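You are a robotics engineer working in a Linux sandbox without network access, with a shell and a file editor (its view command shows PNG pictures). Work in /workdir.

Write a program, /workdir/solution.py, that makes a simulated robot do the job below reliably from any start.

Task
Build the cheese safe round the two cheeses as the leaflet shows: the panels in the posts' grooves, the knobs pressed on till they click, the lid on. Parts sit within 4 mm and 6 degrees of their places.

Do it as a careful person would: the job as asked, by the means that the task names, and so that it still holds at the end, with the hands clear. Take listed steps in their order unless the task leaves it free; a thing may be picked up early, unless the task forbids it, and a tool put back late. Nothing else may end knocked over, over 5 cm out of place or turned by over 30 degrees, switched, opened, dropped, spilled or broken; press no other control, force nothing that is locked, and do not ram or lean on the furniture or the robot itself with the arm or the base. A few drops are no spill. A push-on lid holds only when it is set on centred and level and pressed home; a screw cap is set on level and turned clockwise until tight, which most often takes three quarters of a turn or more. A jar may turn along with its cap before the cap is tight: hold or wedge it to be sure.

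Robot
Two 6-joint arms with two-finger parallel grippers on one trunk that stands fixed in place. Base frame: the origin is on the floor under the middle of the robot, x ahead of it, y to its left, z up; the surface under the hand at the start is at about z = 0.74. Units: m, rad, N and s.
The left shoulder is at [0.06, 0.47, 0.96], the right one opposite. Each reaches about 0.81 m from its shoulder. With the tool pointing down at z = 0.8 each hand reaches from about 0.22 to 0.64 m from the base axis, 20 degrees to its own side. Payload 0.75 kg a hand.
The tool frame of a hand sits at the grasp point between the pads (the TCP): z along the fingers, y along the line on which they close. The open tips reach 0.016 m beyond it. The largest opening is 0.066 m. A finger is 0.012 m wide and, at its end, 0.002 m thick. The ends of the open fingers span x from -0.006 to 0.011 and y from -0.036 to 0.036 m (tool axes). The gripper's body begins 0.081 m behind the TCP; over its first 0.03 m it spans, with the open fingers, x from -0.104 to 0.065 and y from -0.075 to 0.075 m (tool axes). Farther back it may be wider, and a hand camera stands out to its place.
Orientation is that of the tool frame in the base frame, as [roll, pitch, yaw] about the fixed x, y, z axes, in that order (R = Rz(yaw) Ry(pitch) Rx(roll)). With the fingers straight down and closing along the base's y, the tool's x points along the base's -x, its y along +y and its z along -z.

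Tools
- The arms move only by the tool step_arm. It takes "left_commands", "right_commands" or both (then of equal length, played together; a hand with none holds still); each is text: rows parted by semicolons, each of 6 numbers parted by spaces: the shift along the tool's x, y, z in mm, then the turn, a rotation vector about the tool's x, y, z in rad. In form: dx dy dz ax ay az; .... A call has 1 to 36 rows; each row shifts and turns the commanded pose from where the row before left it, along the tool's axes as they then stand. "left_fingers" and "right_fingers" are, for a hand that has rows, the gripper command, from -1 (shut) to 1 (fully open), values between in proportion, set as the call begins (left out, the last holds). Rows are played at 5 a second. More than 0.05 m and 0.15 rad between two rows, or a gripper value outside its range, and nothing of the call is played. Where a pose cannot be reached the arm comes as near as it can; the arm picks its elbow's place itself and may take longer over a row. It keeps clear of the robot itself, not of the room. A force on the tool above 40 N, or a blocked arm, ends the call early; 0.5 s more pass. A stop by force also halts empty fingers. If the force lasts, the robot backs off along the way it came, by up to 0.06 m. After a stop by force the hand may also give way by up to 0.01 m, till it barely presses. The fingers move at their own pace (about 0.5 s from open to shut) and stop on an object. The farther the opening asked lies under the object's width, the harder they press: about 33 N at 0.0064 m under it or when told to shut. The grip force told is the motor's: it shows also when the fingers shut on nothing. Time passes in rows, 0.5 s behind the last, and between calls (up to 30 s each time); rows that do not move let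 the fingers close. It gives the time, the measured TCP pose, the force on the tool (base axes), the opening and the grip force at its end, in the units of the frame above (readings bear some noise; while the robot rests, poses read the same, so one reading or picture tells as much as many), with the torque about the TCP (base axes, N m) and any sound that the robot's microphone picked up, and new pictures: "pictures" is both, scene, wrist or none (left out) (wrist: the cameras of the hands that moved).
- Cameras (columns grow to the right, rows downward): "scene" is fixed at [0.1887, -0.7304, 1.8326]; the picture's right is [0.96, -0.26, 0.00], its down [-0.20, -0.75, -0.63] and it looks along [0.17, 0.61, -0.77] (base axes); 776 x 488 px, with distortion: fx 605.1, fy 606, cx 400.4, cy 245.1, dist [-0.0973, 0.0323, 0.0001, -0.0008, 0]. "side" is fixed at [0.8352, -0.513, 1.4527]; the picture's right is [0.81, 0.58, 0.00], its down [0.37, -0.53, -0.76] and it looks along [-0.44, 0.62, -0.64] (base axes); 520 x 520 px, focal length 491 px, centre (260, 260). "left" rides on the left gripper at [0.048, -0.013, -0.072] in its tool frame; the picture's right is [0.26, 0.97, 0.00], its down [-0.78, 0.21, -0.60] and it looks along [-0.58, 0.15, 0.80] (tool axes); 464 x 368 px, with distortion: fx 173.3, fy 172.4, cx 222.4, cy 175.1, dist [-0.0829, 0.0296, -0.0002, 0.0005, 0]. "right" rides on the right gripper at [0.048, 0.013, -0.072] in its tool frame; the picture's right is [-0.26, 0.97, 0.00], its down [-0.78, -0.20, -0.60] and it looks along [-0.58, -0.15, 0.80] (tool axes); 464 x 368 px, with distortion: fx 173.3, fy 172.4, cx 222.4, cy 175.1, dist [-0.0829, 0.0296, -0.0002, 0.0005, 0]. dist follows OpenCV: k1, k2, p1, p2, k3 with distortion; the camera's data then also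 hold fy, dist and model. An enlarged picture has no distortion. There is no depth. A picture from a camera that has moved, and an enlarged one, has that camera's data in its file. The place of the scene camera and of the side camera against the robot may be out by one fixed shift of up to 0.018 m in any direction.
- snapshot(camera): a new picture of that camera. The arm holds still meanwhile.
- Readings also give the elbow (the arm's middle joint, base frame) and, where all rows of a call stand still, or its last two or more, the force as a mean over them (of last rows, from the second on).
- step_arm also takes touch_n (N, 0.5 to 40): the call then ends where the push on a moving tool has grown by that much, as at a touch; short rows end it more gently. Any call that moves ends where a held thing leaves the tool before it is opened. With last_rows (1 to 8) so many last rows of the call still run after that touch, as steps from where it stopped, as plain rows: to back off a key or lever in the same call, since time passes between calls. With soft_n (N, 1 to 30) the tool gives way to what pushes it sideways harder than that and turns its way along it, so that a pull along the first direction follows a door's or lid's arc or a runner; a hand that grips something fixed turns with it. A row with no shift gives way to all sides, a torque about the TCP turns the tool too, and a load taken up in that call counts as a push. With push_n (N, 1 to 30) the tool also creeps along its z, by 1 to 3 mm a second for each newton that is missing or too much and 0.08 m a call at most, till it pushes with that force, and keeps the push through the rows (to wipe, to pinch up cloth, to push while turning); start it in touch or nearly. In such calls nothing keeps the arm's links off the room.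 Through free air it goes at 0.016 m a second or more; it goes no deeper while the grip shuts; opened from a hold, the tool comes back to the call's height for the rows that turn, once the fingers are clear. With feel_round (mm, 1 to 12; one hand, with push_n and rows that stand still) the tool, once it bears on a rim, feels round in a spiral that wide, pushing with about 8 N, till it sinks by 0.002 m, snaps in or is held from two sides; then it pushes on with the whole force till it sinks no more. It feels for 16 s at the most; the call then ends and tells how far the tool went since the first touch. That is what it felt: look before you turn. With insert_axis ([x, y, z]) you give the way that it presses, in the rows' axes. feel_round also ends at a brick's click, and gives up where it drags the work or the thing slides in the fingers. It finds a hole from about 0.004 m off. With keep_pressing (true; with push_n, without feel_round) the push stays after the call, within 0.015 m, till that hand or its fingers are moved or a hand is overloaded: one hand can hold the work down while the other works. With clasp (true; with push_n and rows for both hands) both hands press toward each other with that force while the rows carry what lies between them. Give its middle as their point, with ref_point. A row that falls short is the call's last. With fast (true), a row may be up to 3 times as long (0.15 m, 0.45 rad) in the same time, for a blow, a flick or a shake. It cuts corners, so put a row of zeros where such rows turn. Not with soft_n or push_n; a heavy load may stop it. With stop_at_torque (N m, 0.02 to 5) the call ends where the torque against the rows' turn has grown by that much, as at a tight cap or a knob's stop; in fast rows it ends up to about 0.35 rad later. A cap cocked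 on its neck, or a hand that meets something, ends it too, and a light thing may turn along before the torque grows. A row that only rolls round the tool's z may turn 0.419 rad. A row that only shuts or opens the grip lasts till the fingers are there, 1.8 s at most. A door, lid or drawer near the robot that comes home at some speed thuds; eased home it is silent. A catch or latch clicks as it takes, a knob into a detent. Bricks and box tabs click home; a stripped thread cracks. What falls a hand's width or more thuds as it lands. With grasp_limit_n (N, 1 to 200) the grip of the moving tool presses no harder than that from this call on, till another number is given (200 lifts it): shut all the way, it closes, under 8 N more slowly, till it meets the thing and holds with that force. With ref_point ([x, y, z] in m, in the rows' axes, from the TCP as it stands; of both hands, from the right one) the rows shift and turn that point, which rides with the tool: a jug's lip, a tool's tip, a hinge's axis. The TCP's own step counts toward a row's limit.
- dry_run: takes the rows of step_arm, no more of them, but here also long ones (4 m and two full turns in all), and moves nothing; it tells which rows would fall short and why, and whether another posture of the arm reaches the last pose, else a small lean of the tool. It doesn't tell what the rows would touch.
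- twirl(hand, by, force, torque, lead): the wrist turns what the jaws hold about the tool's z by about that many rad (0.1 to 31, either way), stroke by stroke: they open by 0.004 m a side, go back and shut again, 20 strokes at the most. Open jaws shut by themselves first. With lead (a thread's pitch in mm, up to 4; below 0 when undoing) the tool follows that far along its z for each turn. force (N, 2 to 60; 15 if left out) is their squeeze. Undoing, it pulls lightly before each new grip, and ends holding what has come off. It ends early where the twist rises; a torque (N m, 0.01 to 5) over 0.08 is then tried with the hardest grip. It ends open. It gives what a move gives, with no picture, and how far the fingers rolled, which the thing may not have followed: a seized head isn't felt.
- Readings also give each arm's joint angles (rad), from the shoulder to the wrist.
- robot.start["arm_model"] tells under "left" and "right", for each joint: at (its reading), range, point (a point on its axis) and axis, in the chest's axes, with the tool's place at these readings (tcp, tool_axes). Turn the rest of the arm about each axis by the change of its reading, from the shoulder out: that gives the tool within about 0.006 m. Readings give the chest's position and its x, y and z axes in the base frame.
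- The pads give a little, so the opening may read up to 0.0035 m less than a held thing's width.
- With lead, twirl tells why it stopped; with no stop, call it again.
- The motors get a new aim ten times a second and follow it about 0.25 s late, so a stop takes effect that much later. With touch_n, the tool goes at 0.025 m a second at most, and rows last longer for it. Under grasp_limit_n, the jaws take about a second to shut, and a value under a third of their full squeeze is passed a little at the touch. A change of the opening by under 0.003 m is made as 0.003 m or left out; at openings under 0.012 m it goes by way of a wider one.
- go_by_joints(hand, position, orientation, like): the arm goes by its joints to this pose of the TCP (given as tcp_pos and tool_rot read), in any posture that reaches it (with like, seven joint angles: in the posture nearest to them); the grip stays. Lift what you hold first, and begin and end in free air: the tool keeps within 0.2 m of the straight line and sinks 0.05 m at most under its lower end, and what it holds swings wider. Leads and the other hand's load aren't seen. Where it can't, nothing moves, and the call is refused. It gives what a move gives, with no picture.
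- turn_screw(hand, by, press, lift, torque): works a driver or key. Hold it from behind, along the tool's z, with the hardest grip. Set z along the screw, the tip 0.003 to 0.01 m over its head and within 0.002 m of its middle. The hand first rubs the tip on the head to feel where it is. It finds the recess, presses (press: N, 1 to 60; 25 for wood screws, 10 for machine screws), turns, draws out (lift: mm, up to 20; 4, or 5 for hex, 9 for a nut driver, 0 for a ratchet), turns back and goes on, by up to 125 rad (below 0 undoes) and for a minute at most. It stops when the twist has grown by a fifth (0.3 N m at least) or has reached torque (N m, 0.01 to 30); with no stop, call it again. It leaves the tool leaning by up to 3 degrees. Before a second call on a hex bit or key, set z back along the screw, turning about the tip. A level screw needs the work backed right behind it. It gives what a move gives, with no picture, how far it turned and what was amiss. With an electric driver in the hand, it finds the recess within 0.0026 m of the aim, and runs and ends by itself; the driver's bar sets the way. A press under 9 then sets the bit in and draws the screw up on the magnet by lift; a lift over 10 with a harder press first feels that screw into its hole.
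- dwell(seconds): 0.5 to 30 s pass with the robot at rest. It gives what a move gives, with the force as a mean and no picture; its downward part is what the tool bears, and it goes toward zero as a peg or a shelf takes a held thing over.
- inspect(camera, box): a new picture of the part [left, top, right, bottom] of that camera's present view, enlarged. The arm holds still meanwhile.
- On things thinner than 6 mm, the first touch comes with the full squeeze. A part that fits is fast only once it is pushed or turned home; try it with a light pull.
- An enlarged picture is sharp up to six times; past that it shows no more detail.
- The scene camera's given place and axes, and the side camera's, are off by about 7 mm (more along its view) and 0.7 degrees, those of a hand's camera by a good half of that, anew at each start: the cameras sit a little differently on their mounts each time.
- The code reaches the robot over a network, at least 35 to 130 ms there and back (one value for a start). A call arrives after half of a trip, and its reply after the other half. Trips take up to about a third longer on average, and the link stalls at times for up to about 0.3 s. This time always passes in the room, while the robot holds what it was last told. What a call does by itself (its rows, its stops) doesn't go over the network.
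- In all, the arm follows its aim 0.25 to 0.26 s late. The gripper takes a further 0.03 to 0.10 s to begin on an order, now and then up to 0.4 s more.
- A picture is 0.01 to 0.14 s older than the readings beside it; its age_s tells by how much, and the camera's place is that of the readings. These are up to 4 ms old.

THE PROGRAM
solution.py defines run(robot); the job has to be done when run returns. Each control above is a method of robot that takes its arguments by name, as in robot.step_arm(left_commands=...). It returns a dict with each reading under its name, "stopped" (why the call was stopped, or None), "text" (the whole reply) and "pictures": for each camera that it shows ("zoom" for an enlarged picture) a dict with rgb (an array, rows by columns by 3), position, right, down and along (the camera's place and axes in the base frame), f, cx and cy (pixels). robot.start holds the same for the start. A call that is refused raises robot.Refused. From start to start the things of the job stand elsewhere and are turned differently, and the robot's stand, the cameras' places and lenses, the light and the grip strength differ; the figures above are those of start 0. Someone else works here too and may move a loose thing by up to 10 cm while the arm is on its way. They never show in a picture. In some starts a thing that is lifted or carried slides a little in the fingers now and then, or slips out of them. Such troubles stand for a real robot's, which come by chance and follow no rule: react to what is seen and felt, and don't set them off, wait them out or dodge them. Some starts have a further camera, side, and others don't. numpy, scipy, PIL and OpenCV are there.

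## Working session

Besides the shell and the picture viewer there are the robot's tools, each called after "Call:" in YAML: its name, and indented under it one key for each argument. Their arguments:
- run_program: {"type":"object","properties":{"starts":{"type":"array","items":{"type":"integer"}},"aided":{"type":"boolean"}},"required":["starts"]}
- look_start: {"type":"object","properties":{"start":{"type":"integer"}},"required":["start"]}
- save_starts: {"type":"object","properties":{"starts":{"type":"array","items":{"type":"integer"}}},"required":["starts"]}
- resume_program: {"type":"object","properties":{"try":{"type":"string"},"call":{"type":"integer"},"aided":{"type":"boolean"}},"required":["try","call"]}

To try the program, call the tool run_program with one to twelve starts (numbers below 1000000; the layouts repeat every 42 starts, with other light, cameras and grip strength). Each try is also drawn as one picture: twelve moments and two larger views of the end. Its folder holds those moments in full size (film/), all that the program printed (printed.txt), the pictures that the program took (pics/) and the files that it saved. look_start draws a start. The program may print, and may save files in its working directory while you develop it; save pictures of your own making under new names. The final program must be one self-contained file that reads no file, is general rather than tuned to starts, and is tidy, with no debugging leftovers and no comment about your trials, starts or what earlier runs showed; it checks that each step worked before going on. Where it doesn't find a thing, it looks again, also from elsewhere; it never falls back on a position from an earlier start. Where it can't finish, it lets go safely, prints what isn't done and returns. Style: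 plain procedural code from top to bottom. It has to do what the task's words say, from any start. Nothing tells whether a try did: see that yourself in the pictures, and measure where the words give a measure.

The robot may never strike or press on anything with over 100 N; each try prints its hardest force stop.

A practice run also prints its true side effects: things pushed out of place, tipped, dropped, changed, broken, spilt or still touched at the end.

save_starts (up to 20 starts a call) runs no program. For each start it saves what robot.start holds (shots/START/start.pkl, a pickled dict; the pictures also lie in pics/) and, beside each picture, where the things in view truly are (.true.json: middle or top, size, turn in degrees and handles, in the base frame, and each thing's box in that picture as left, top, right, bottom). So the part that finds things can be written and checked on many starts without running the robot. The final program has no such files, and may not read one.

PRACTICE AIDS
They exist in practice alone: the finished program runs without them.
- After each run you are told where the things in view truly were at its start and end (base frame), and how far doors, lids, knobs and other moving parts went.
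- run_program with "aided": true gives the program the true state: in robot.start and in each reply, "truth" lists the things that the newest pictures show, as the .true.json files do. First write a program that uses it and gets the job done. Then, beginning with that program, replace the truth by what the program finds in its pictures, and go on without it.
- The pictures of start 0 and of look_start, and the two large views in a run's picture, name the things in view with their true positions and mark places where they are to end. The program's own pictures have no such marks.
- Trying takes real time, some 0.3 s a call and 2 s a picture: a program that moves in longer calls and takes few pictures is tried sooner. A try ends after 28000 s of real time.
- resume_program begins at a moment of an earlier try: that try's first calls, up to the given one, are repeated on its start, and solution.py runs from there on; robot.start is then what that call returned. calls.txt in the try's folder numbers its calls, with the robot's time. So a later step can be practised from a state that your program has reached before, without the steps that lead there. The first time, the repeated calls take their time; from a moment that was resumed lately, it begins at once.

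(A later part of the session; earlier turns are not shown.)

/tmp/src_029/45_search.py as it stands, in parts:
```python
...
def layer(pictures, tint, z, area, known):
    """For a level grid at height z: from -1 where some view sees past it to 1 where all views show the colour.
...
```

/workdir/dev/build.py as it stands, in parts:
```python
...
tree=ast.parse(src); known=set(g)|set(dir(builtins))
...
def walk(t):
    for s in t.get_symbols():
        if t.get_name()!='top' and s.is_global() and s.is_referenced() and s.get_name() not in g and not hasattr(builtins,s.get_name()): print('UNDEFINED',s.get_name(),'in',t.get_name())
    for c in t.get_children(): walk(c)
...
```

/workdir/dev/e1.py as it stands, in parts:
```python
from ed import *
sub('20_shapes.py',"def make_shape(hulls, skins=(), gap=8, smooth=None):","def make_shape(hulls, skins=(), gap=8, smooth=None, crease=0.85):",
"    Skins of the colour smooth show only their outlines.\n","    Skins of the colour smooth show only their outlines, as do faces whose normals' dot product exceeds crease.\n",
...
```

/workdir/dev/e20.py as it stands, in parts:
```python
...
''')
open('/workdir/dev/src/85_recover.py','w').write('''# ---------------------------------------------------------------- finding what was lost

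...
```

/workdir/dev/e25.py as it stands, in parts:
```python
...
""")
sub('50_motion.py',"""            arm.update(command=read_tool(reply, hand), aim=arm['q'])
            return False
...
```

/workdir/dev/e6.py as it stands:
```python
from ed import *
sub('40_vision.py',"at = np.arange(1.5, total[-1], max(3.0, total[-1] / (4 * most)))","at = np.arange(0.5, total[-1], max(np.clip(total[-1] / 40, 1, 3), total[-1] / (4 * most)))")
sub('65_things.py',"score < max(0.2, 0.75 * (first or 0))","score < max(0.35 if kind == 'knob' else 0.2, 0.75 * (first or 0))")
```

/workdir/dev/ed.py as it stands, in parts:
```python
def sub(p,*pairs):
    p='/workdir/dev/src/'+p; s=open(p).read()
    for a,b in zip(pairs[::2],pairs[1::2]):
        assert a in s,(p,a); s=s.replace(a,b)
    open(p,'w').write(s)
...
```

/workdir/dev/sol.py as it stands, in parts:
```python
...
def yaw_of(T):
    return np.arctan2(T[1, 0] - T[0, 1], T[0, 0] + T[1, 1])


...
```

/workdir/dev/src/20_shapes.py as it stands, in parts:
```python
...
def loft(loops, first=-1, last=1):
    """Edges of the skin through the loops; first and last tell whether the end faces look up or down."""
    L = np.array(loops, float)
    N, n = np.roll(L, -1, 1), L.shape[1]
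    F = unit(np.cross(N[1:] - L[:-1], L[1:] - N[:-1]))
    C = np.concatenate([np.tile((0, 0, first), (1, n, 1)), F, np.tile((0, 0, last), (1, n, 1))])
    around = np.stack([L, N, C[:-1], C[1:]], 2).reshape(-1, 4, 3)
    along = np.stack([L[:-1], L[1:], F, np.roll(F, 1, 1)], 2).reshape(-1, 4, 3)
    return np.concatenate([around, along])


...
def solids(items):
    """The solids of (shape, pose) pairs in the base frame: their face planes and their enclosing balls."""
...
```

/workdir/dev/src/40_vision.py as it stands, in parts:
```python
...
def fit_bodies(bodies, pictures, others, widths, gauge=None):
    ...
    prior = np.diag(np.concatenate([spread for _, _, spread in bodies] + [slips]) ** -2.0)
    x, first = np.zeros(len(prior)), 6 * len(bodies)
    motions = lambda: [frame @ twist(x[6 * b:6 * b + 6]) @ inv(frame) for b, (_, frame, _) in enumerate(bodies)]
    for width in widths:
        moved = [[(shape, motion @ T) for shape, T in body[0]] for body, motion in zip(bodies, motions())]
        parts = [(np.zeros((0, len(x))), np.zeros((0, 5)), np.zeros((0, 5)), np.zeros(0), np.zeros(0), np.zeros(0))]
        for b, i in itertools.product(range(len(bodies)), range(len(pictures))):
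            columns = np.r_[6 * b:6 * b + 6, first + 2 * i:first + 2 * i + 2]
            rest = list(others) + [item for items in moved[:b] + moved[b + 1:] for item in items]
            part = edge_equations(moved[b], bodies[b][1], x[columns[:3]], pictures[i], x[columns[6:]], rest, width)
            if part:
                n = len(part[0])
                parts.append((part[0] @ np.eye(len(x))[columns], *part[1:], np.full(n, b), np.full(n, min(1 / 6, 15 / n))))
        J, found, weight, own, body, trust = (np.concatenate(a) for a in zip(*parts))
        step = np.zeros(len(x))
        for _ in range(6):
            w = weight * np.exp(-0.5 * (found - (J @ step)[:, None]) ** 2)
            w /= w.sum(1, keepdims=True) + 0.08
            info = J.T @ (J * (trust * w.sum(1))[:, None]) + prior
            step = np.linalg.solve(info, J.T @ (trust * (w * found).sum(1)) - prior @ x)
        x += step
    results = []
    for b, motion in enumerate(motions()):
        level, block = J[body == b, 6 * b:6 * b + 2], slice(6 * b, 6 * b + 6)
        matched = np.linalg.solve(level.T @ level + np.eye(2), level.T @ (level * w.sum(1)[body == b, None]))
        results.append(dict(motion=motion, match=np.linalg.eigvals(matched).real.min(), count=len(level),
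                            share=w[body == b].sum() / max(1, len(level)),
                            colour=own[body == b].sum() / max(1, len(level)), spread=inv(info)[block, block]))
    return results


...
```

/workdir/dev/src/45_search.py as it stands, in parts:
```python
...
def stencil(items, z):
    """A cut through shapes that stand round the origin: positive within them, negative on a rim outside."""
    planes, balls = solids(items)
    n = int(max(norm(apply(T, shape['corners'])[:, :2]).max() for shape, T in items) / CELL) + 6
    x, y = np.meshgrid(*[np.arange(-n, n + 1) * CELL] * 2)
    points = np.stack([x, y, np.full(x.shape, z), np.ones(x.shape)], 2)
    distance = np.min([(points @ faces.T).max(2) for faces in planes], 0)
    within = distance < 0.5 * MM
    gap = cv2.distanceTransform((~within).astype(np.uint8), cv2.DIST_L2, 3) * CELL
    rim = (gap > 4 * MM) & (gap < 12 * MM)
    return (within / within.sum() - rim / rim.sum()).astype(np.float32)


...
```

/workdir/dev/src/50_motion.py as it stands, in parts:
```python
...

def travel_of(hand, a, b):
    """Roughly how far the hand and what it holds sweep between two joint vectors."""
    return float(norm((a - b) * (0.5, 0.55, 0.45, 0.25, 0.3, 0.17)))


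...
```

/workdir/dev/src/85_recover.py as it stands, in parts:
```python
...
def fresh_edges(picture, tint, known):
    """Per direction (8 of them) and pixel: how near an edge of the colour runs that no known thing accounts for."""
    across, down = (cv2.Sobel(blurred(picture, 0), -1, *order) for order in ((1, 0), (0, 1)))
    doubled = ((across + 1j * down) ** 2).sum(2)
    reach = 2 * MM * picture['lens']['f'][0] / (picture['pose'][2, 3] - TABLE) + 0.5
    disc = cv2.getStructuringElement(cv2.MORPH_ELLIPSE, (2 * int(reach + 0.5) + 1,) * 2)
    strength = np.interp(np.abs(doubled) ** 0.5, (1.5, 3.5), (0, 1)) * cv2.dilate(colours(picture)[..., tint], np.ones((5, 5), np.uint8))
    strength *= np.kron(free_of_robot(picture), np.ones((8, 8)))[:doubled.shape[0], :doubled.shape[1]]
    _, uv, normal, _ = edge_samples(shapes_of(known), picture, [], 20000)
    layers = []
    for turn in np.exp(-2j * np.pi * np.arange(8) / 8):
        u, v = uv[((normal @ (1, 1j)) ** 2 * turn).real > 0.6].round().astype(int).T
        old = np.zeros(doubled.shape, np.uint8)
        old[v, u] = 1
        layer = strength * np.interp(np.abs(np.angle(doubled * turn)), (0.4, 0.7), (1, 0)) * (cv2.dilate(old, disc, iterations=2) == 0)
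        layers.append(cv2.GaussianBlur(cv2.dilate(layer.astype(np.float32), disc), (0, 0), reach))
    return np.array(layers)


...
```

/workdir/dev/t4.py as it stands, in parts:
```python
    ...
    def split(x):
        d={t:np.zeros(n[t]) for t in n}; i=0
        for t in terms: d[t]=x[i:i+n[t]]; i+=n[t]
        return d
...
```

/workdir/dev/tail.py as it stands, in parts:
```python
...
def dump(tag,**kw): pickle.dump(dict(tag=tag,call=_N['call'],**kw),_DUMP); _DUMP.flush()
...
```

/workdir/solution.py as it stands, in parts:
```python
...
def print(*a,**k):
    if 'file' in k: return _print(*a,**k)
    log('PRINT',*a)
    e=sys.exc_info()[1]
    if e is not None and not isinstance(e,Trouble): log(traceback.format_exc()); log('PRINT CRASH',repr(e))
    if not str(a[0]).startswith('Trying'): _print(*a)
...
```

```bash
cd /workdir; cat dev/build.py; python dev/build.py final; cat > dev/lint.py <<'E'
import ast,re,collections,builtins
src=open('/workdir/solution.py').read(); tree=ast.parse(src)
uses=collections.Counter(n.id for n in ast.walk(tree) if isinstance(n,ast.Name) and isinstance(n.ctx,ast.Load))
top=[]
for n in tree.body:
    if isinstance(n,(ast.FunctionDef,ast.ClassDef)): top.append(n.name)
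    elif isinstance(n,ast.Assign): top+=[x.id for t in n.targets for x in ast.walk(t) if isinstance(x,ast.Name)]
    elif isinstance(n,(ast.Import,ast.ImportFrom)): top+=[a.asname or a.name for a in n.names]
print('unused',[t for t in top if not uses[t]],'twice',[t for t,c in collections.Counter(top).items() if c>1])
for f in tree.body:
    if isinstance(f,ast.FunctionDef):
        st={n.id for n in ast.walk(f) if isinstance(n,ast.Name) and isinstance(n.ctx,ast.Store)}|{n.arg for n in ast.walk(f) if isinstance(n,ast.arg)}|{n.name for n in ast.walk(f) if isinstance(n,(ast.FunctionDef,ast.ExceptHandler)) and n is not f and n.name}
        ld={n.id for n in ast.walk(f) if isinstance(n,ast.Name) and isinstance(n.ctx,ast.Load)}
        if st-ld-{'_'}: print(f.name,'unused',st-ld-{'_'})
        if ld-st-set(top)-set(dir(builtins)): print(f.name,'UNDEFINED',ld-st-set(top)-set(dir(builtins)))
        if st&set(top): print(f.name,'shadows',st&set(top))
L=[len(l) for l in src.split('\n')]; print(len(L),[(w,sum(l>w for l in L)) for w in (120,125,130,135,140)])
E
python dev/lint.py; sed -n 70,400p dev/src/70_plan.py
```

```text
import glob,sys
src='\n\n'.join(open(f).read().rstrip()+'\n' for f in sorted(glob.glob('/workdir/dev/src/[0-9]*.py')))
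open('/workdir/dev/sol.py','w').write(src)
if len(sys.argv)>1 and sys.argv[1]!='final': src+='\n\n'+open('/workdir/dev/tail.py').read()+'\n'+open('/workdir/dev/'+sys.argv[1]).read()
open('/workdir/solution.py','w').write(src)
print(len(src.splitlines()),'lines')
import os,runpy,tempfile
os.chdir(tempfile.mkdtemp()); g=runpy.run_path('/workdir/solution.py'); assert 'run' in g
import ast,builtins
tree=ast.parse(src); known=set(g)|set(dir(builtins))
for node in ast.walk(tree):
    if isinstance(node,ast.Name) and not isinstance(node.ctx,ast.Load): known.add(node.id)
    elif isinstance(node,ast.arg): known.add(node.arg)
    elif isinstance(node,ast.FunctionDef): known.add(node.name)
    elif isinstance(node,ast.ExceptHandler): known.add(node.name)
import symtable
def walk(t):
    for s in t.get_symbols():
        if t.get_name()!='top' and s.is_global() and s.is_referenced() and s.get_name() not in g and not hasattr(builtins,s.get_name()): print('UNDEFINED',s.get_name(),'in',t.get_name())
    for c in t.get_children(): walk(c)
walk(symtable.symtable(src,'solution.py','exec')); print('imports ok')
2796 lines
imports ok
unused ['run'] twice []
loft shadows {'around'}
fit_bodies shadows {'rest', 'block'}
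stencil unused {'balls'}
travel_of unused {'hand'}
plan_site shadows {'shut_in', 'square'}
fresh_edges shadows {'layer'}
next_rest shadows {'rest'}
2797 [(120, 73), (125, 35), (130, 20), (135, 12), (140, 3)]
    return float(np.maximum(over, 0) @ (2.5, 2, 0.4, 0.7, 1, 1) + 0.03 * abs(q[5]) + 14 * beyond ** 0.5)


def stance_of(hand, thing, rise, among=None, eased=False):
    """A function that tells what it costs to take or leave the thing with the tool at a pose (infinite: no way).

    The tool also has to get BACK from there with open fingers, and rise with the thing.  It has to keep clear of
    the (shape, pose) pairs among: all other things if left out, nothing at all if empty.  If eased, the joints may
    go up to their ends and the hand may come closer to things.
    """
    points, eased = hand_points(size_of(thing, 'opening')), eased or thing['cramped']
    margin = np.interp(-points[:, 2], (-0.012, 0.01, 0.06), (0.001, 0.003, 0.005)) * (0.25 if eased else 1)
    among = shapes_of(all_but(group_of(thing))) if among is None else among
    scene, known = solids(among + list(ROOM.values())), {}

    def cost(T):
        if T[2, 2] > 0.3 or (points @ T[2, :3]).min() + T[2, 3] < TABLE:
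            return np.inf
        key = tuple(np.round(T[:3].ravel(), 4))
        if key not in known:
            poses = [T, T @ shift(z=-BACK), shift(z=rise) @ T]
            postures = [joints_for(hand, P, 0.065 if eased else 0.05) for P in poses]
            room = 0 if any(q is None for q in postures) else 4
            for P in poses if among else []:
                if room >= 1:
                    room = min(room, (distances(apply(P, points), scene) / margin).min())
            if among and room >= 1:
                room = min(room, clearance(apply(links(hand, postures[0])[1], FOREARM['points']), scene) / 0.006)
            known[key] = np.inf if room < 1 else max(map(strain, postures)) + np.interp(room, (1, 1.7, 4), (1.4, 0.7, 0))
        return known[key]
    return cost


def like_poses(thing, seats):
    return [seat @ turn for seat in seats for turn in turns(SYMMETRY[thing['kind']])]


def best_grasp(thing, taking, start, leaving=None, seats=(), grasps=None):
    """The cost of the cheapest grasp to take the thing at the pose start and leave it in one of the seats, and that grasp."""
    goals, best = like_poses(thing, seats), (np.inf, None)
    for grasp, cost in grasps or grasps_of(thing['kind']):
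        cost += 0.6 * sum(np.abs(grasp - failed).max() < 0.4 for failed in thing['failed'])
        if cost < best[0]:
            cost += taking(start @ grasp)
        if cost < best[0] and goals:
            cost += min(leaving(goal @ grasp) for goal in goals)
        if cost < best[0]:
            best = cost, grasp
    return best


def plan_carry(hand, thing, seats=(), rise=None, among=None):
    leaving = stance_of(hand, thing, rise or size_of(thing, 'rise'), among)
    return best_grasp(thing, stance_of(hand, thing, LIFT, among), resting_pose(thing), leaving, seats)


def outside_ground(places):
    """How far places lie outside the ground that the things stood on at first."""
    return (places[..., :2] @ LINK['ground'][:, :2].T + LINK['ground'][:, 2]).max(-1)


def table_spots(inset, step, among, gap):
    """Places at least inset within that ground and gap from the shapes among, and their distances from these."""
    spots = np.array([(x, y, TABLE) for x in np.arange(0.26, 0.74, step) for y in np.arange(-0.4, 0.8, step)])
    spots = spots[outside_ground(spots) < -inset]
    room = distances(spots + (0, 0, 6 * MM), solids(among), gap + 0.06)
    return spots[room > gap], room[room > gap]


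def plan_set_down(hand, thing, seats=(), among=None, keep_off=(), later=None):
    """A free spot to which a hand takes the thing, so that the left hand can take it on from there to a seat.

    By then the shapes later stand round it.  Gives the cost, the first hand's grasp and the spot.
    """
    among = shapes_of(all_but([thing])) if among is None else among
    first = stance_of(hand, thing, LIFT, among)
    second, last = (stance_of('left', thing, rise, later or among) for rise in (LIFT, size_of(thing, 'rise')))
    half = np.abs(SHAPE[thing['kind']]['corners'][:, :2]).max()
    spots, room = table_spots(0.6 * half - 0.018, 0.012, among + list(keep_off), half + 0.01)
    stretch = sum(np.maximum(0, np.abs(norm((spots - SHOULDER[h])[:, :2]) - 0.38) - 0.1) ** 2 for h in {hand, 'left'})
    edge = np.maximum(0, outside_ground(spots) + half + 0.01)
    liking = 10 * stretch + 8 * np.maximum(0, half + 0.05 - room) + 15 * edge + 0.2 * norm(spots - thing['pose'][:3, 3])
    best, tried = (np.inf, None, None), []
    for k in np.argsort(liking) if best_grasp(thing, first, resting_pose(thing))[1] is not None else []:
        if len(tried) >= (300 if best[0] > 3.5 else 15):
            break
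        if stretch[k] < 0.085 and all(norm(spots[k] - other) > 0.016 for other in tried):
            tried.append(spots[k])
            T = pose(rz(0), spots[k])
            cost, grasp = best_grasp(thing, first, resting_pose(thing), first, [T])
            cost += 15 * edge[k] + 8 * max(0, half + 0.03 - room[k])
            if cost < best[0]:
                cost += best_grasp(thing, second, T, last, seats)[0]
            if cost < best[0]:
                best = cost, grasp, T
    return best


def plan_handover(giver, thing, seats, firsts, meetings):
    """How one hand, with one of the first grasps, passes a thing to the other, which sets it into a seat.

    Gives the cost, both grasps and that of the thing's poses for the meeting which suits best.
    """
    taker, opening = OTHER[giver], size_of(thing, 'opening')
    leaving = stance_of(taker, dict(thing, askew=False), size_of(thing, 'rise'), shapes_of(all_but([thing])))
    firsts = [pair for pair in firsts if pair[1] < np.inf]
    seconds = [(g, cost + min([leaving(goal @ g) for goal in like_poses(thing, seats)], default=np.inf))
               for g, cost in grasps_of(thing['kind']) if firsts]
    scene, skin = solids(shapes_of(all_but([thing])) + list(ROOM.values())), SHAPE[thing['kind']]['points']
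    points, giving = hand_points(HANDLING[thing['kind']]['opening'] * MM), max(opening, ARM[giver]['width'] * (holder_of(thing) == giver))
    best, stances = (np.inf, None, None, None), {hand: stance_of(hand, thing, 0.0, []) for hand in HANDS}
    for (first, a), (second, b) in sorted(itertools.product(firsts, seconds), key=lambda pair: pair[0][1] + pair[1][1]):
        if a + b >= best[0]:
            break
        other = solids(finger_shapes(first, giving) + [(PALM, first)])
        gap = min(clearance(apply(second @ shift(z=-back), points), other) for back in (0, BACK / 2, BACK))
        wrists_apart = TURN[giver] * meetings[:, 1] @ (second - first) @ (0, 0, -HAND_LENGTH, 1) > 0.12
        pointing_down = np.maximum(meetings[:, 2] @ first[:, 2], meetings[:, 2] @ second[:, 2]) < 0.3
        for T in meetings[wrists_apart & pointing_down & (gap > 0.012)]:
            cost = a + b + 40 * (0.03 - gap) + stances[giver](T @ first)
            if cost < best[0]:
                cost += stances[taker](T @ second)
            if cost < best[0] and clearance(apply(T, np.r_[skin, apply(first, points), apply(second, points)]), scene) > 0.025:
                best = cost, first, second, T
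    return best


def plan_panel_feed(panel, seats):
    """The handover of a panel that the right hand takes out of the rack by an upper corner."""
    taking = stance_of('right', panel, LIFT)
    firsts = [(turn @ shift(x=-0.062, z=0.104) @ downward((0, 0, 0), yaw, tilt * np.cos(yaw)) @ inv(PAD), 0.2 * tilt)
              for turn in turns(2) for yaw in (0, np.pi) for tilt in np.radians([35, 45, 55, 65, 75])]
    meetings = [pose(rz(yaw) @ ry(pitch), (x, y, 0.95)) @ turn for x in (0.27, 0.36) for y in (-0.07, 0, 0.07, 0.14)
                for yaw in np.radians([70, 90, 110]) for pitch in (-0.3, 0, 0.3) for turn in turns(2)]
    return plan_handover('right', panel, seats, [(g, cost + taking(panel['pose'] @ g)) for g, cost in firsts], np.array(meetings))


# ---------------------------------------------------------------- the safe's seats, and where to build it

SEATS = dict(
    saucer=[shift(a * MM, a * MM, 10 * MM) for a in (31, -31)],
    cheese=[shift(a * MM, a * MM, 15 * MM) for a in (31, -31)],
    post=[turn @ shift(-85 * MM, -85 * MM, 28 * MM) for turn in turns(4)],
    panel=[turn @ shift(0, 85 * MM, 28 * MM) for turn in turns(4)],
    frame=[shift(z=144 * MM)],
    knob=[turn @ shift(85 * MM, 85 * MM, 156 * MM) for turn in turns(4)],
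    lid=[shift(z=148 * MM)])
PASSING_PLACE = make_shape(drums([(52, 0), (52, 20)]), gap=50)
WHOLE_SAFE = make_shape([block((-100, -100, 0), (100, 100, 178))], gap=50)


def loose(kind):
    return [t for t in THINGS if t['kind'] == kind and not t['seated']]


def free_seats(kind):
    base = THINGS[0]
    taken = [t['pose'][:3, 3] for t in THINGS if t['kind'] == kind and t['seated']]
    seats = [T for T in (base['pose'] @ seat for seat in SEATS[kind]) if all(norm(T[:3, 3] - p) > 0.02 for p in taken)]
    if kind == 'cheese':
        saucers = [t['pose'][:3, 3] for t in THINGS if t['kind'] == 'saucer']
        seats = [shift(*min((p - T[:3, 3] for p in saucers), key=norm)[:2] / 2) @ T for T in seats]
    return seats


def slots_of(thing):
    """The poses in which a post or panel stands in its slot of the rack."""
    if not thing['home']:
        return []
    rack, slot = thing['home']
    return [rack['pose'] @ slot @ turn for turn in turns(4 if thing['kind'] == 'post' else 1)]


def swept(poses, margin=0.0):
    """The space that the base or the frame takes up on its way through the poses."""
    outline = block((-0.1 - margin, -0.1 - margin, 0), (0.1 + margin, 0.1 + margin, 0.028))
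    poses = [pose(rz(yaw_of(T)), (*T[:2, 3], TABLE)) for T in poses]
    return [(make_shape([np.r_[apply(A, outline), apply(B, outline)] / MM], gap=1000), np.eye(4))
            for A, B in zip(poses, poses[1:] or poses)]


def gap_between(things, items):
    scene = solids(items)
    return min([clearance(apply(T, shape['points']), scene) for shape, T in shapes_of(things)] + [0.03])


def reach_cost(site):
    """What it costs the left arm to reach the seats of posts and panels with the base at the site."""
    posts, total = [(SHAPE['post'], site @ seat) for seat in SEATS['post']], 0
    for thing, among in ((new_thing('post'), []), (new_thing('panel'), posts)):
        stance = stance_of('left', thing, size_of(thing, 'rise'), among)
        total += sum(min(6, best_grasp(thing, stance, site @ seat)[0]) for seat in SEATS[thing['kind']])
    return total


def outline_of(things):
    """Points round the things, seen from above."""
    rings = [flat[ConvexHull(flat).vertices] for flat in (corners_of([thing])[:, :2] for thing in things)]
    return np.concatenate([np.linspace(a, b, int(norm(a - b) / 0.006) + 2) for ring in rings for a, b in zip(ring, np.roll(ring, 1, 0))])


def side_gaps(points, A, B):
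    """How near the base's sides come to each point while it slides from one pose to another."""
    share = np.linspace(0, 1, int(norm(A[:2, 3] - B[:2, 3]) / 0.012) + 2)[:, None]
    yaw = yaw_of(A) + share * yaw_of(inv(A) @ B)
    x, y = np.moveaxis(points - (A[:2, 3] + share * (B[:2, 3] - A[:2, 3]))[:, None], 2, 0)
    return np.maximum(np.abs(x * np.cos(yaw) + y * np.sin(yaw)), np.abs(y * np.cos(yaw) - x * np.sin(yaw))).min(0) - 0.1


def brushes(points, way, gap=0.009, start=None):
    """Whether the base, sliding through these poses, comes within gap of a point, and closer than it stands at the start."""
    start = way[0] if start is None else start
    least = np.minimum(gap, side_gaps(points, start, start) - 0.002)
    return any((side_gaps(points, A, B) < least).any() for A, B in zip(way, way[1:]))


def taking_cost(thing, among=None, hands=HANDS):
    return min(plan_carry(hand, thing, among=among)[0] for hand in hands)


def plan_site(base, frame, keep_off, gap, odd_turns=()):
    """How the base slides, gap clear of what stays, to where the left arm reaches it best.

    Where no site is within reach at one go, the base goes as far left as it can, to make room for the frame.
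    Gives the cost, the poses that the base passes and the frame's spot meanwhile.
    """
    small = [t for t in THINGS if t['on'] is None and t['kind'] in ROUND]
    movable = [t for t in small if plan_carry('left', t)[0] < 3]
    shut_in = [t for t in small if taking_cost(t) > 3]
    staying = [t for t in all_but(movable + [base, frame]) if t['on'] is None]
    rack, start, border = next(t for t in THINGS if t['kind'] == 'post_rack'), base['pose'], outline_of(staying)
    square = (yaw_of(inv(start) @ rack['pose']) + np.pi / 4) % (np.pi / 2) - np.pi / 4
    rotations = [rz(yaw_of(start) + turn) for turn in (0, square, *odd_turns)]
    distance = lambda T: norm(T[:2, 3] - SHOULDER['left'][:2])
    chores = lambda blocks: sum(1.0 if t['kind'] == 'saucer' else 0.4 for t in movable if blocks(t))

    def places(inset, step, least):
        options = [pose(R, spot) for spot in table_spots(inset, step, shapes_of(staying) + keep_off, 0.1)[0] for R in rotations]
        return [T for T in options if side_gaps(border, T, T).min() > least]

    def site_cost(T):
        cost = reach_cost(T) if distance(T) < 0.58 else 6
        return cost + 2 * norm(T[:2, 3] - start[:2, 3]) if cost < 6 else 14 - 20 * min(T[1, 3] - LINK['middle'], 0.24) + 3 * distance(T)

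    spots = [(15 * max(0, outside_ground(T[:2, 3]) + 0.05) + distance(T) + chores(lambda t: gap_between([t], [(SHAPE['frame'], T)]) < 0.012), T)
             for T in places(-0.03, 0.02, gap + 0.009) if distance(T) < 0.66]
    spots = sorted(spots + [(0, frame['pose'])], key=lambda entry: entry[0])
    sites = [(site_cost(T), T) for T in places(0.03, 0.015, gap + 0.007) if T[1, 3] > LINK['middle'] + 0.14 and distance(T) < 0.64]
    stops = [T for T in places(0.03, 0.007, gap) if not brushes(border, [start, T], gap)]
    best = np.inf, [], frame['pose']
    for cost, site in sorted(sites, key=lambda entry: entry[0]):
        if cost > best[0]:
            break
        length = lambda T: norm(T[:2, 3] - start[:2, 3]) + norm(T[:2, 3] - site[:2, 3])
        ways = [[start, site]] + [[start, stop, site] for stop in sorted(stops, key=length)[:600]]
        way = next((way for way in ways if not brushes(border, way[-2:], gap, start)), None)
        if way:
            cost += 0.3 * len(way) + chores(lambda t: brushes(outline_of([t]), way))
            for thing in shut_in:
                among = shapes_of(all_but([thing, frame] + group_of(base))) + [(SHAPE['base'], site)]
                cost += min(8, max(0, taking_cost(thing, among) - 1.5))
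            taken = swept(way)
            for effort, spot in spots:
                if cost + effort < best[0] and gap_between([new_thing('frame', spot)], taken) > gap + 0.016:
                    best = cost + effort, way, spot
    return best


def plan_slide(base, site):
    """The grasp on the base's wall with which the left hand draws it to the site."""
    stance, ahead = stance_of('left', base, 0.003), unit(site[:2, 3] - base['pose'][:2, 3])
    best = np.inf, None
    for grasp, cost in grasps_of('base'):
        leading = unit((base['pose'] @ grasp)[:2, 3] - base['pose'][:2, 3]) @ ahead
        cost += 1.5 * (1 - leading ** 2) + 0.3 * (1 - leading)
        if cost < best[0]:
            cost += max(stance(between(base['pose'], site, share) @ grasp) for share in np.linspace(0, 1, 6))
        if cost < best[0]:
            best = cost, grasp
    if best[1] is None:
        raise Trouble('the base cannot be slid')
    return best[1]


def plan_rack_slide(rack, site):
    """How a rack is drawn to the site by a part that stands in it.  Gives the cost, the hand, that part and the grasp."""
    motion, best = site @ inv(resting_pose(rack)), (np.inf, None, None, None)
    for hand, part in itertools.product(HANDS, group_of(rack)[1:]):
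        taking, leaving = stance_of(hand, part, 0.0), stance_of(hand, part, 0.0, [])
        cost, grasp = best_grasp(part, lambda T: taking(T) + leaving(motion @ T), part['pose'])
        if cost < best[0]:
            best = cost, hand, part, grasp
    return best


def plan_rack_shift(thing):
    """Where to draw a rack that keeps the hands from a thing.

    Gives the cost, the rack, its site, the room that it needs and the small things that have to leave that room.
    """
    best, before = (np.inf, None, None, None, None), taking_cost(thing)
    movable = [t for t in all_but([thing]) if t['on'] is None and t['kind'] in ROUND and taking_cost(t) < 4]
    for rack in [t for t in THINGS if 'rack' in t['kind'] and norm(t['pose'][:3, 3] - thing['pose'][:3, 3]) < 0.25]:
        group = group_of(rack)
        for turn, length in itertools.product(turns(8), (0.02, 0.035, 0.05, 0.065)):
            halfway, moved = ([dict(t, pose=shift(*turn[:3, 0] * length * s) @ t['pose']) for t in group] for s in (0.5, 1))
            site, room = resting_pose(moved[0]), shapes_of(halfway + moved)
            blocking = [t for t in movable if gap_between([t], room) < 8 * MM]
            others = shapes_of(all_but(group + blocking + [thing]))
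            if outside_ground(site[:2, 3]) < -0.02 and gap_between(moved, others + shapes_of([thing])) > 6 * MM:
                cost = taking_cost(thing, others + shapes_of(moved)) + 10 * length + 0.5 * len(blocking)
                if cost < min(best[0], before - 1) and plan_rack_slide(rack, site)[0] < 4:
                    best = cost, rack, site, room, blocking
    return best
```

```bash
cd /workdir; python - <<'E'
import sys; sys.path.insert(0,'dev')
from ed import *
sub('20_shapes.py',"    around = np.stack([L, N, C[:-1]","    across = np.stack([L, N, C[:-1]","np.concatenate([around, along])","np.concatenate([across, along])")
sub('40_vision.py',"            rest = list(others) +","            hiding = list(others) +","x[columns[6:]], rest, width)","x[columns[6:]], hiding, width)",
 "level, block = J[","level, span = J[","inv(info)[block, block]","inv(info)[span, span]")
sub('45_search.py',"    planes, balls = solids(items)\n","    planes = solids(items)[0]\n")
sub('50_motion.py',"travel_of(hand, ","travel_of(")
sub('70_plan.py',"    shut_in = [t for t in small","    boxed_in = [t for t in small","for thing in shut_in:","for thing in boxed_in:",
 "    square = (yaw_of(inv(start)","    to_rack = (yaw_of(inv(start)","(0, square, *odd_turns)","(0, to_rack, *odd_turns)")
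sub('85_recover.py',"        layer = strength *","        edge = strength *","cv2.dilate(layer.astype","cv2.dilate(edge.astype")
E
cat dev/src/87_right.py; cat > dev/wrap.py <<'E'
# breaks lines over 120 columns inside brackets; lists those it cannot break
import glob,ast,io,tokenize
for f in sorted(glob.glob('/workdir/dev/src/[0-9]*.py')):
    src=open(f).read(); before=ast.dump(ast.parse(src)); skip=set()
    while True:
        lines=src.split('\n'); long=[i for i,l in enumerate(lines) if len(l)>120 and l not in skip]
        if not long: break
        i=long[0]; stack=[]; opts=[]; prev=None
        for t in tokenize.generate_tokens(io.StringIO(src).readline):
            if t.start[0]>i+1: break
            if t.start[0]==i+1 and stack and prev.end[0]==i+1:
                w=0 if t.string=='for' else 1 if prev.string==',' else 0.5 if t.string=='if' else 2 if t.string in('and','or','else','+') and lines[i][t.start[1]-1]==' ' else None
                if w is not None and prev.end[1]<=120 and stack[-1]+len(lines[i])-t.start[1]<=120 and t.start[1]>stack[-1]+12:
                    opts.append((len(stack)*4+w+abs(t.start[1]-85)/40,t.start[1],stack[-1]))
            if t.type==tokenize.OP and t.string in '([{': stack.append(t.end[1])
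            if t.type==tokenize.OP and t.string in ')]}': stack.pop()
            prev=t
        opts=[o for o in opts if o[2]<52]
        if not opts: skip.add(lines[i]); print(f[17:19],lines[i]); continue
        _,c,ind=min(opts); lines[i:i+1]=[lines[i][:c].rstrip(),' '*ind+lines[i][c:]]; src='\n'.join(lines)
    assert ast.dump(ast.parse(src))==before; open(f,'w').write(src)
E
cp -r dev/src dev/bak/src_prewrap; python dev/wrap.py
```

```text
# ---------------------------------------------------------------- setting upright what has fallen
# Knobs, cheeses and posts are turned over in steps, being laid down and taken anew.  Per kind: the heights on its
# axis (mm) at which it is taken for that, and the leans in which it can rest.  Panels and saucers change hands.

TURNED_OVER = dict(knob=((15, 12), (0, np.pi / 2, np.pi)), cheese=((22, 15, 29), (0, np.pi / 2, np.pi)),
                   post=((100, 62, 24), (0, np.pi / 2)))
PASSED_OVER = ('panel', 'saucer')


@functools.cache
def grasps_across(kind):
    """Grasps from any direction, with their costs.  They close along the thing's y or, if it is round, from end to end."""
    spots = [(shift(z=z * MM), 0.1 * k) for k, z in enumerate(TURNED_OVER[kind][0])]
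    spots += [(pose(rx(np.pi / 2), middle_of(new_thing(kind, np.eye(4)))), 1.0)] * (kind in ROUND)
    grasps = [(spot @ downward((0, 0, 0), yaw, tilt) @ shift(z=-back * MM) @ inv(PAD), 0.15 * back + cost)
              for spot, cost in spots for yaw in (0, np.pi) for back in (0, 5, 8)
              for tilt in np.radians(np.arange(-180, 180, 15 if kind == 'post' else 10))]
    return clear_of_thing(kind, grasps)


@functools.cache
def border_grasps():
    """Grasps all round a panel's border, with their costs."""
    flips = [shift(z=57.5 * MM) @ pose(R) for R in (np.eye(3), rx(np.pi), ry(np.pi), rz(np.pi))]
    grasps = [(flip @ shift(x * MM, 0, z * MM) @ downward((0, 0, 0), yaw, -tilt * np.cos(yaw)) @ inv(PAD), x / 200)
              for flip in flips for x, z in ((0, 48.5), (32, 48.5), (62, 46.5), (71, 50), (70, 25), (70, 0))
              for yaw in (0, np.pi) for tilt in np.radians(np.arange(-45, 136, 15))]
    return clear_of_thing('panel', grasps)


def fallen_grasps(thing):
    if upturned(thing):
        return [(turn @ pose(rx(np.pi), (0, 0, 5 * MM)) @ downward((0, 0, 0), 0, tilt) @ shift(z=-10 * MM) @ inv(PAD), 0)
                for turn in turns(12) for tilt in (0, 0.35, 0.7, -0.35)]
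    return border_grasps() if thing['kind'] == 'panel' else grasps_of(thing['kind'])


def resting_poses(hand, thing, leans):
    """Poses in which the thing rests in one of these leans, in open places of the table within the hand's reach."""
    others, shape, spots = shapes_of(all_but([thing])), SHAPE[thing['kind']], []
    free, room = table_spots(0.03, 0.015, others, 0.04)
    stretch = np.abs(norm((free - SHOULDER[hand])[:, :2]) - 0.45)
    for spot in free[np.argsort(np.maximum(stretch, 0.12) - 2 * room)]:
        spots += [spot] * (len(spots) < 7 and all(norm(spot - other) > 0.05 for other in spots))
    poses, scene = [], solids(others)
    for spot, turn, lean in itertools.product(spots, turns(12), leans):
        corners = apply(turn @ pose(ry(lean)), shape['corners'])
        poses.append(shift(*spot - (*corners.mean(0)[:2], corners[:, 2].min())) @ turn @ pose(ry(lean)))
    return [T for T in poses if clearance(apply(T, shape['points']), scene) > 0.012]


def ways_up(hand, thing):
    """What it costs to get a thing upright: from each of its resting poses, and from each grasp across it."""
    stance, slots, grasps = stance_of(hand, thing, LIFT), slots_of(thing), grasps_across(thing['kind'])
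    poses = slots + resting_poses(hand, thing, TURNED_OVER[thing['kind']][1])
    steps = np.reshape([stance(T @ grasp) + cost / 2 for T in poses for grasp, cost in grasps], (len(poses), len(grasps)))
    rest_cost = np.array([0 if k < len(slots) or not slots and T[2, 2] > 0.9 else np.inf for k, T in enumerate(poses)])
    for _ in range(4):
        grasp_cost = (steps + rest_cost[:, None]).min(0, initial=np.inf)
        rest_cost = np.minimum(rest_cost, 3 + (steps + grasp_cost).min(1))
    return list(zip(poses, rest_cost))[len(slots):], [(grasp, cost / 2 + more) for (grasp, cost), more in zip(grasps, grasp_cost)]


def upright_places(hand, thing):
    return slots_of(thing) or resting_poses(hand, thing, [0])[::12]


def plan_passing(giver, thing, grasps):
    """A handover, in any attitude, after which the other hand can set the thing upright."""
    places = upright_places(OTHER[giver], thing) + free_seats(thing['kind']) * (thing['kind'] == 'panel')
    random = np.random.default_rng(0)
    meetings = [pose(R, random.uniform((0.33, -0.15, 0.98), (0.45, 0.15, 1.08))) @ shift(*-middle_of(new_thing(thing['kind'], np.eye(4))))
                for R in Rotation.random(1200, random).as_matrix()]
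    return plan_handover(giver, thing, places, grasps, np.array(meetings))


def plan_righting(hand, thing, eased):
    """The cost of the cheapest grasp on a fallen thing from which it can be brought upright, and that grasp."""
    taking, T = stance_of(hand, thing, LIFT, eased=eased), thing['pose']
    if thing['kind'] in TURNED_OVER:
        rolls = sorted(turns(4 if thing['kind'] == 'post' else 36), key=lambda roll: abs((T @ roll)[2, 1]))
        rolls = rolls if abs(T[2, 2]) > 0.8 or thing['kind'] == 'post' else rolls[:14]
        reached = [roll @ grasp for roll in rolls for grasp, _ in grasps_across(thing['kind'])]
        if any(taking(T @ grasp) < np.inf for grasp in reached):
            grasps = [(roll @ grasp, cost + 3 * abs((T @ roll)[2, 1])) for grasp, cost in ways_up(hand, thing)[1] for roll in rolls]
            return best_grasp(thing, taking, T, grasps=grasps)
        return np.inf, None
    upright = slots_of(thing) or [shift(*middle_of(thing)[:2], TABLE) @ turn for turn in turns(4)]
    best = best_grasp(thing, taking, T, stance_of(hand, thing, LIFT, None if thing['home'] else []), upright, fallen_grasps(thing))
    if best[0] > 5 and thing['kind'] in PASSED_OVER:
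        grasps = sorted((best_grasp(thing, taking, T, grasps=[pair])[::-1] for pair in fallen_grasps(thing)), key=lambda pair: pair[1])
        cost, grasp = plan_passing(hand, thing, grasps[:24])[:2]
        best = min(best, (cost + 3, grasp), key=lambda plan: plan[0])
    return best


def pick_up_fallen(thing):
    for eased, cramped in ((False, False), (True, False), (True, True)):
        thing['cramped'] = cramped
        (_, grasp), hand = cheapest((plan_righting(hand, thing, eased), hand) for hand in HANDS)
        if grasp is not None:
            thing['turned'] = False
            return pick(hand, thing, grasp)
    raise Trouble('the fallen %s cannot be taken' % thing['kind'])


def standing_place(hand):
    """A pose nearby in which the held thing can be stood on the table with the present grip, or None."""
    thing = ARM[hand]['held']
    half, others = np.abs(SHAPE[thing['kind']]['corners'][:, :2]).max(), shapes_of(all_but([thing]))
    spots, room = table_spots(0.6 * half - 0.018, 0.012, others, half + 0.01)
    liking = norm(spots - thing['pose'][:3, 3]) + 8 * np.maximum(0, half + 0.04 - room)
    spots = spots[np.argsort(liking)[:300 if ARM[hand]['grip'][2, 2] < -0.5 else 0]]
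    for limit, spot, turn in itertools.product((3, 8), spots, (0, 0.2, -0.2, 0.4, -0.4) if half > 0.05 else (0,)):
        T = pose(rz(yaw_of(thing['pose']) + turn), spot)
        if gap_between([new_thing(thing['kind'], T)], others) > 8 * MM and table_goal(hand, T)[0] < limit:
            return T
    return None


def next_rest(hand):
    """The resting pose that the held thing can be laid in with the present grip and is soonest upright from, or None."""
    thing, grasp = ARM[hand]['held'], inv(ARM[hand]['grip'])
    roll = np.arctan2(grasp[0, 1], grasp[1, 1])
    roll = np.round(roll * 2 / np.pi) * np.pi / 2 if thing['kind'] == 'post' else roll
    rests, best = sorted(ways_up(hand, thing)[0], key=lambda rest: rest[1]), (np.inf, None)
    for eased, height, extra in ((False, 0, 0), (True, 3 * MM, 1.5), (True, 7 * MM, 4)):
        stance = stance_of(hand, thing, LIFT, eased=eased)
        for (T, cost), turn in itertools.product(rests, turns(2 if abs(grasp[2, 1]) < 0.7 else 24)):
            if cost + extra < best[0]:
                T = T @ pose(rz(roll)) @ turn
                best = min(best, (cost + extra + stance(shift(z=height) @ T @ grasp), T), key=lambda option: option[0])
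    return best[1]


def put_away(hand):
    """Sets the held thing into its rack or on the table.  If the grip does not allow that, the other hand takes it."""
    thing = ARM[hand]['held']
    if best_goal(hand, slots_of(thing), LIFT)[1] is not None:
        return set_into(hand, thing['home'][0], slots_of(thing), LIFT, 17 * MM)
    T = next_rest(hand) if thing['kind'] in TURNED_OVER else None
    if T is not None:
        return lay_down(hand, T)
    T = None if thing['home'] else standing_place(hand)
    if T is not None:
        return set_down(hand, T)
    _, _, second, meeting = plan_passing(hand, thing, [(inv(ARM[hand]['grip']), 0)] * (thing['kind'] in PASSED_OVER))
    if second is not None:
        return hand_over(hand, thing, second, meeting)
    for T in resting_poses(hand, thing, [0])[:1]:
        return lay_down(hand, shift(*(T[:3, 3] - middle_of(thing))) @ thing['pose'])
    raise Trouble('there is no room to set the %s down' % thing['kind'])
40     found = offsets[2:-2][best] + (peaks > 0) * 0.5 * step * (before - after) / np.minimum(before - 2 * peaks + after, -1e-6)
40     push = (np.c_[normal, -(normal * seen[:, :2]).sum(1) / seen[:, 2]] * scale) @ picture['pose'][:3, :3].T @ frame[:3, :3]
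50     """Shifts the tool away from its work.  Where that leaves the reach, its back leans towards the shoulder meanwhile."""
70             known[key] = np.inf if room < 1 else max(map(strain, postures)) + np.interp(room, (1, 1.7, 4), (1.4, 0.7, 0))
70     """The cost of the cheapest grasp to take the thing at the pose start and leave it in one of the seats, and that grasp."""
70     points, giving = hand_points(HANDLING[thing['kind']]['opening'] * MM), max(opening, ARM[giver]['width'] * (holder_of(thing) == giver))
70     """Whether the base, sliding through these poses, comes within gap of a point, and closer than it stands at the start."""
70         return cost + 2 * norm(T[:2, 3] - start[:2, 3]) if cost < 6 else 14 - 20 * min(T[1, 3] - LINK['middle'], 0.24) + 3 * distance(T)
70     """How a rack is drawn to the site by a part that stands in it.  Gives the cost, the hand, that part and the grasp."""
75     """The fit of a thing that may lean.  A panel in its rack is seen nearly edge on, so its foot is kept in the slot."""
75     """Turns a post's model by quarters till its grooves lie where the pictures show them.  Gives the lead of that turn."""
75                 sigma = max(0.8, 0.4 * MM * picture['lens']['f'][0] / norm(T[:3, 3] + 0.11 * T[:3, 2] - picture['pose'][:3, 3]))
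80     """Lowers the held thing, in the attitude and at the place of T, till it or the hand meets the table, and lets go."""
85     """Per pixel: 1 where the colour shows though no known thing has it, about 0 where one has or an arm stands, else -1."""
85     """Poses, in any attitude, in which a thing between two corners of space fits its colour and edges best in all views."""
85     shape, random, support = SHAPE[thing['kind']], np.random.default_rng(len(views)), support_for(thing, views, low, high)
85     skin = edges[:, 0] + random.random((70, 1)) * (edges[:, 1] - edges[:, 0]) - MM * unit(edges[:, 2] + edges[:, 3]) - middle
85     """Pictures of a place from the fixed cameras and from three sides with the nearer hand, enlarged round any points."""
85     ROOM['leaflet'] = shape, T @ shift(x=thing['askew'] * np.clip(apply(inv(T), corners_of([thing]))[:, 0].max() + 5 * MM, 0, 0.08))
87     """Grasps from any direction, with their costs.  They close along the thing's y or, if it is round, from end to end."""
87     return list(zip(poses, rest_cost))[len(slots):], [(grasp, cost / 2 + more) for (grasp, cost), more in zip(grasps, grasp_cost)]
87     """The resting pose that the held thing can be laid in with the present grip and is soonest upright from, or None."""
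90     """Draws a rack a little way off from a part that it shuts in.  Where that is no help, the part counts as cramped."""
90     """Gets a part into a hand that can set it into a free seat, if need be by way of the other hand.  Gives the hand."""
90         (other, first, spot), giver, part = cheapest((plan_set_down(giver, t, seats), giver, t) for t in loose(kind) for giver in HANDS)
```

```bash
cd /workdir && pkill -f t69; grep -c . dev/o69.txt; grep FAIL dev/o69.txt | head; python dev/wrap.py; df -h . | tail -1
```

```text
84
71 029_start207:126 Lsa17 Lsa17 Lfr0>T slide0(0.49,0.20) slide0(0.50,0.35) Lkn15>T M(0.67,-0.21) [cheese.] Rch22>T M(0.38,0.09) [cheese.] Lch15 Rch30>T M(0.39,0.14) [cheese.] Lch0 Lpo0 Lpo0 Lpo0 Lpo15 Lpa15 Lpa15 Lpa15 Lpa30(0.4) Lfr0 Lkn0 M(0.37,0.14) [knob.] Lkn0 M(0.29,0.30) [knob.] Lkn15 M(0.66,0.24) [knob.] [no way to bring a knob into pl] [no way to bring a knob into pl] [no way to bring a knob into pl] [no way to bring a knob into pl] [no way to bring a knob into pl] [no way to bring a knob into pl] [no way to bring a knob into pl] FAIL Trouble('no way to bring a knob into place') 101s
40     found = offsets[2:-2][best] + (peaks > 0) * 0.5 * step * (before - after) / np.minimum(before - 2 * peaks + after, -1e-6)
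40     push = (np.c_[normal, -(normal * seen[:, :2]).sum(1) / seen[:, 2]] * scale) @ picture['pose'][:3, :3].T @ frame[:3, :3]
50     """Shifts the tool away from its work.  Where that leaves the reach, its back leans towards the shoulder meanwhile."""
70             known[key] = np.inf if room < 1 else max(map(strain, postures)) + np.interp(room, (1, 1.7, 4), (1.4, 0.7, 0))
70     """The cost of the cheapest grasp to take the thing at the pose start and leave it in one of the seats, and that grasp."""
70     points, giving = hand_points(HANDLING[thing['kind']]['opening'] * MM), max(opening, ARM[giver]['width'] * (holder_of(thing) == giver))
70     """Whether the base, sliding through these poses, comes within gap of a point, and closer than it stands at the start."""
70         return cost + 2 * norm(T[:2, 3] - start[:2, 3]) if cost < 6 else 14 - 20 * min(T[1, 3] - LINK['middle'], 0.24) + 3 * distance(T)
70     """How a rack is drawn to the site by a part that stands in it.  Gives the cost, the hand, that part and the grasp."""
75     """The fit of a thing that may lean.  A panel in its rack is seen nearly edge on, so its foot is kept in the slot."""
75     """Turns a post's model by quarters till its grooves lie where the pictures show them.  Gives the lead of that turn."""
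75                 sigma = max(0.8, 0.4 * MM * picture['lens']['f'][0] / norm(T[:3, 3] + 0.11 * T[:3, 2] - picture['pose'][:3, 3]))
80     """Lowers the held thing, in the attitude and at the place of T, till it or the hand meets the table, and lets go."""
85     """Per pixel: 1 where the colour shows though no known thing has it, about 0 where one has or an arm stands, else -1."""
85     """Poses, in any attitude, in which a thing between two corners of space fits its colour and edges best in all views."""
85     shape, random, support = SHAPE[thing['kind']], np.random.default_rng(len(views)), support_for(thing, views, low, high)
85     skin = edges[:, 0] + random.random((70, 1)) * (edges[:, 1] - edges[:, 0]) - MM * unit(edges[:, 2] + edges[:, 3]) - middle
85     """Pictures of a place from the fixed cameras and from three sides with the nearer hand, enlarged round any points."""
85     ROOM['leaflet'] = shape, T @ shift(x=thing['askew'] * np.clip(apply(inv(T), corners_of([thing]))[:, 0].max() + 5 * MM, 0, 0.08))
87     """Grasps from any direction, with their costs.  They close along the thing's y or, if it is round, from end to end."""
87     return list(zip(poses, rest_cost))[len(slots):], [(grasp, cost / 2 + more) for (grasp, cost), more in zip(grasps, grasp_cost)]
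87     """The resting pose that the held thing can be laid in with the present grip and is soonest upright from, or None."""
90     """Draws a rack a little way off from a part that it shuts in.  Where that is no help, the part counts as cramped."""
90     """Gets a part into a hand that can set it into a free seat, if need be by way of the other hand.  Gives the hand."""
90         (other, first, spot), giver, part = cheapest((plan_set_down(giver, t, seats), giver, t) for t in loose(kind) for giver in HANDS)
/dev/vda        252G   38G   45G  46% /
```

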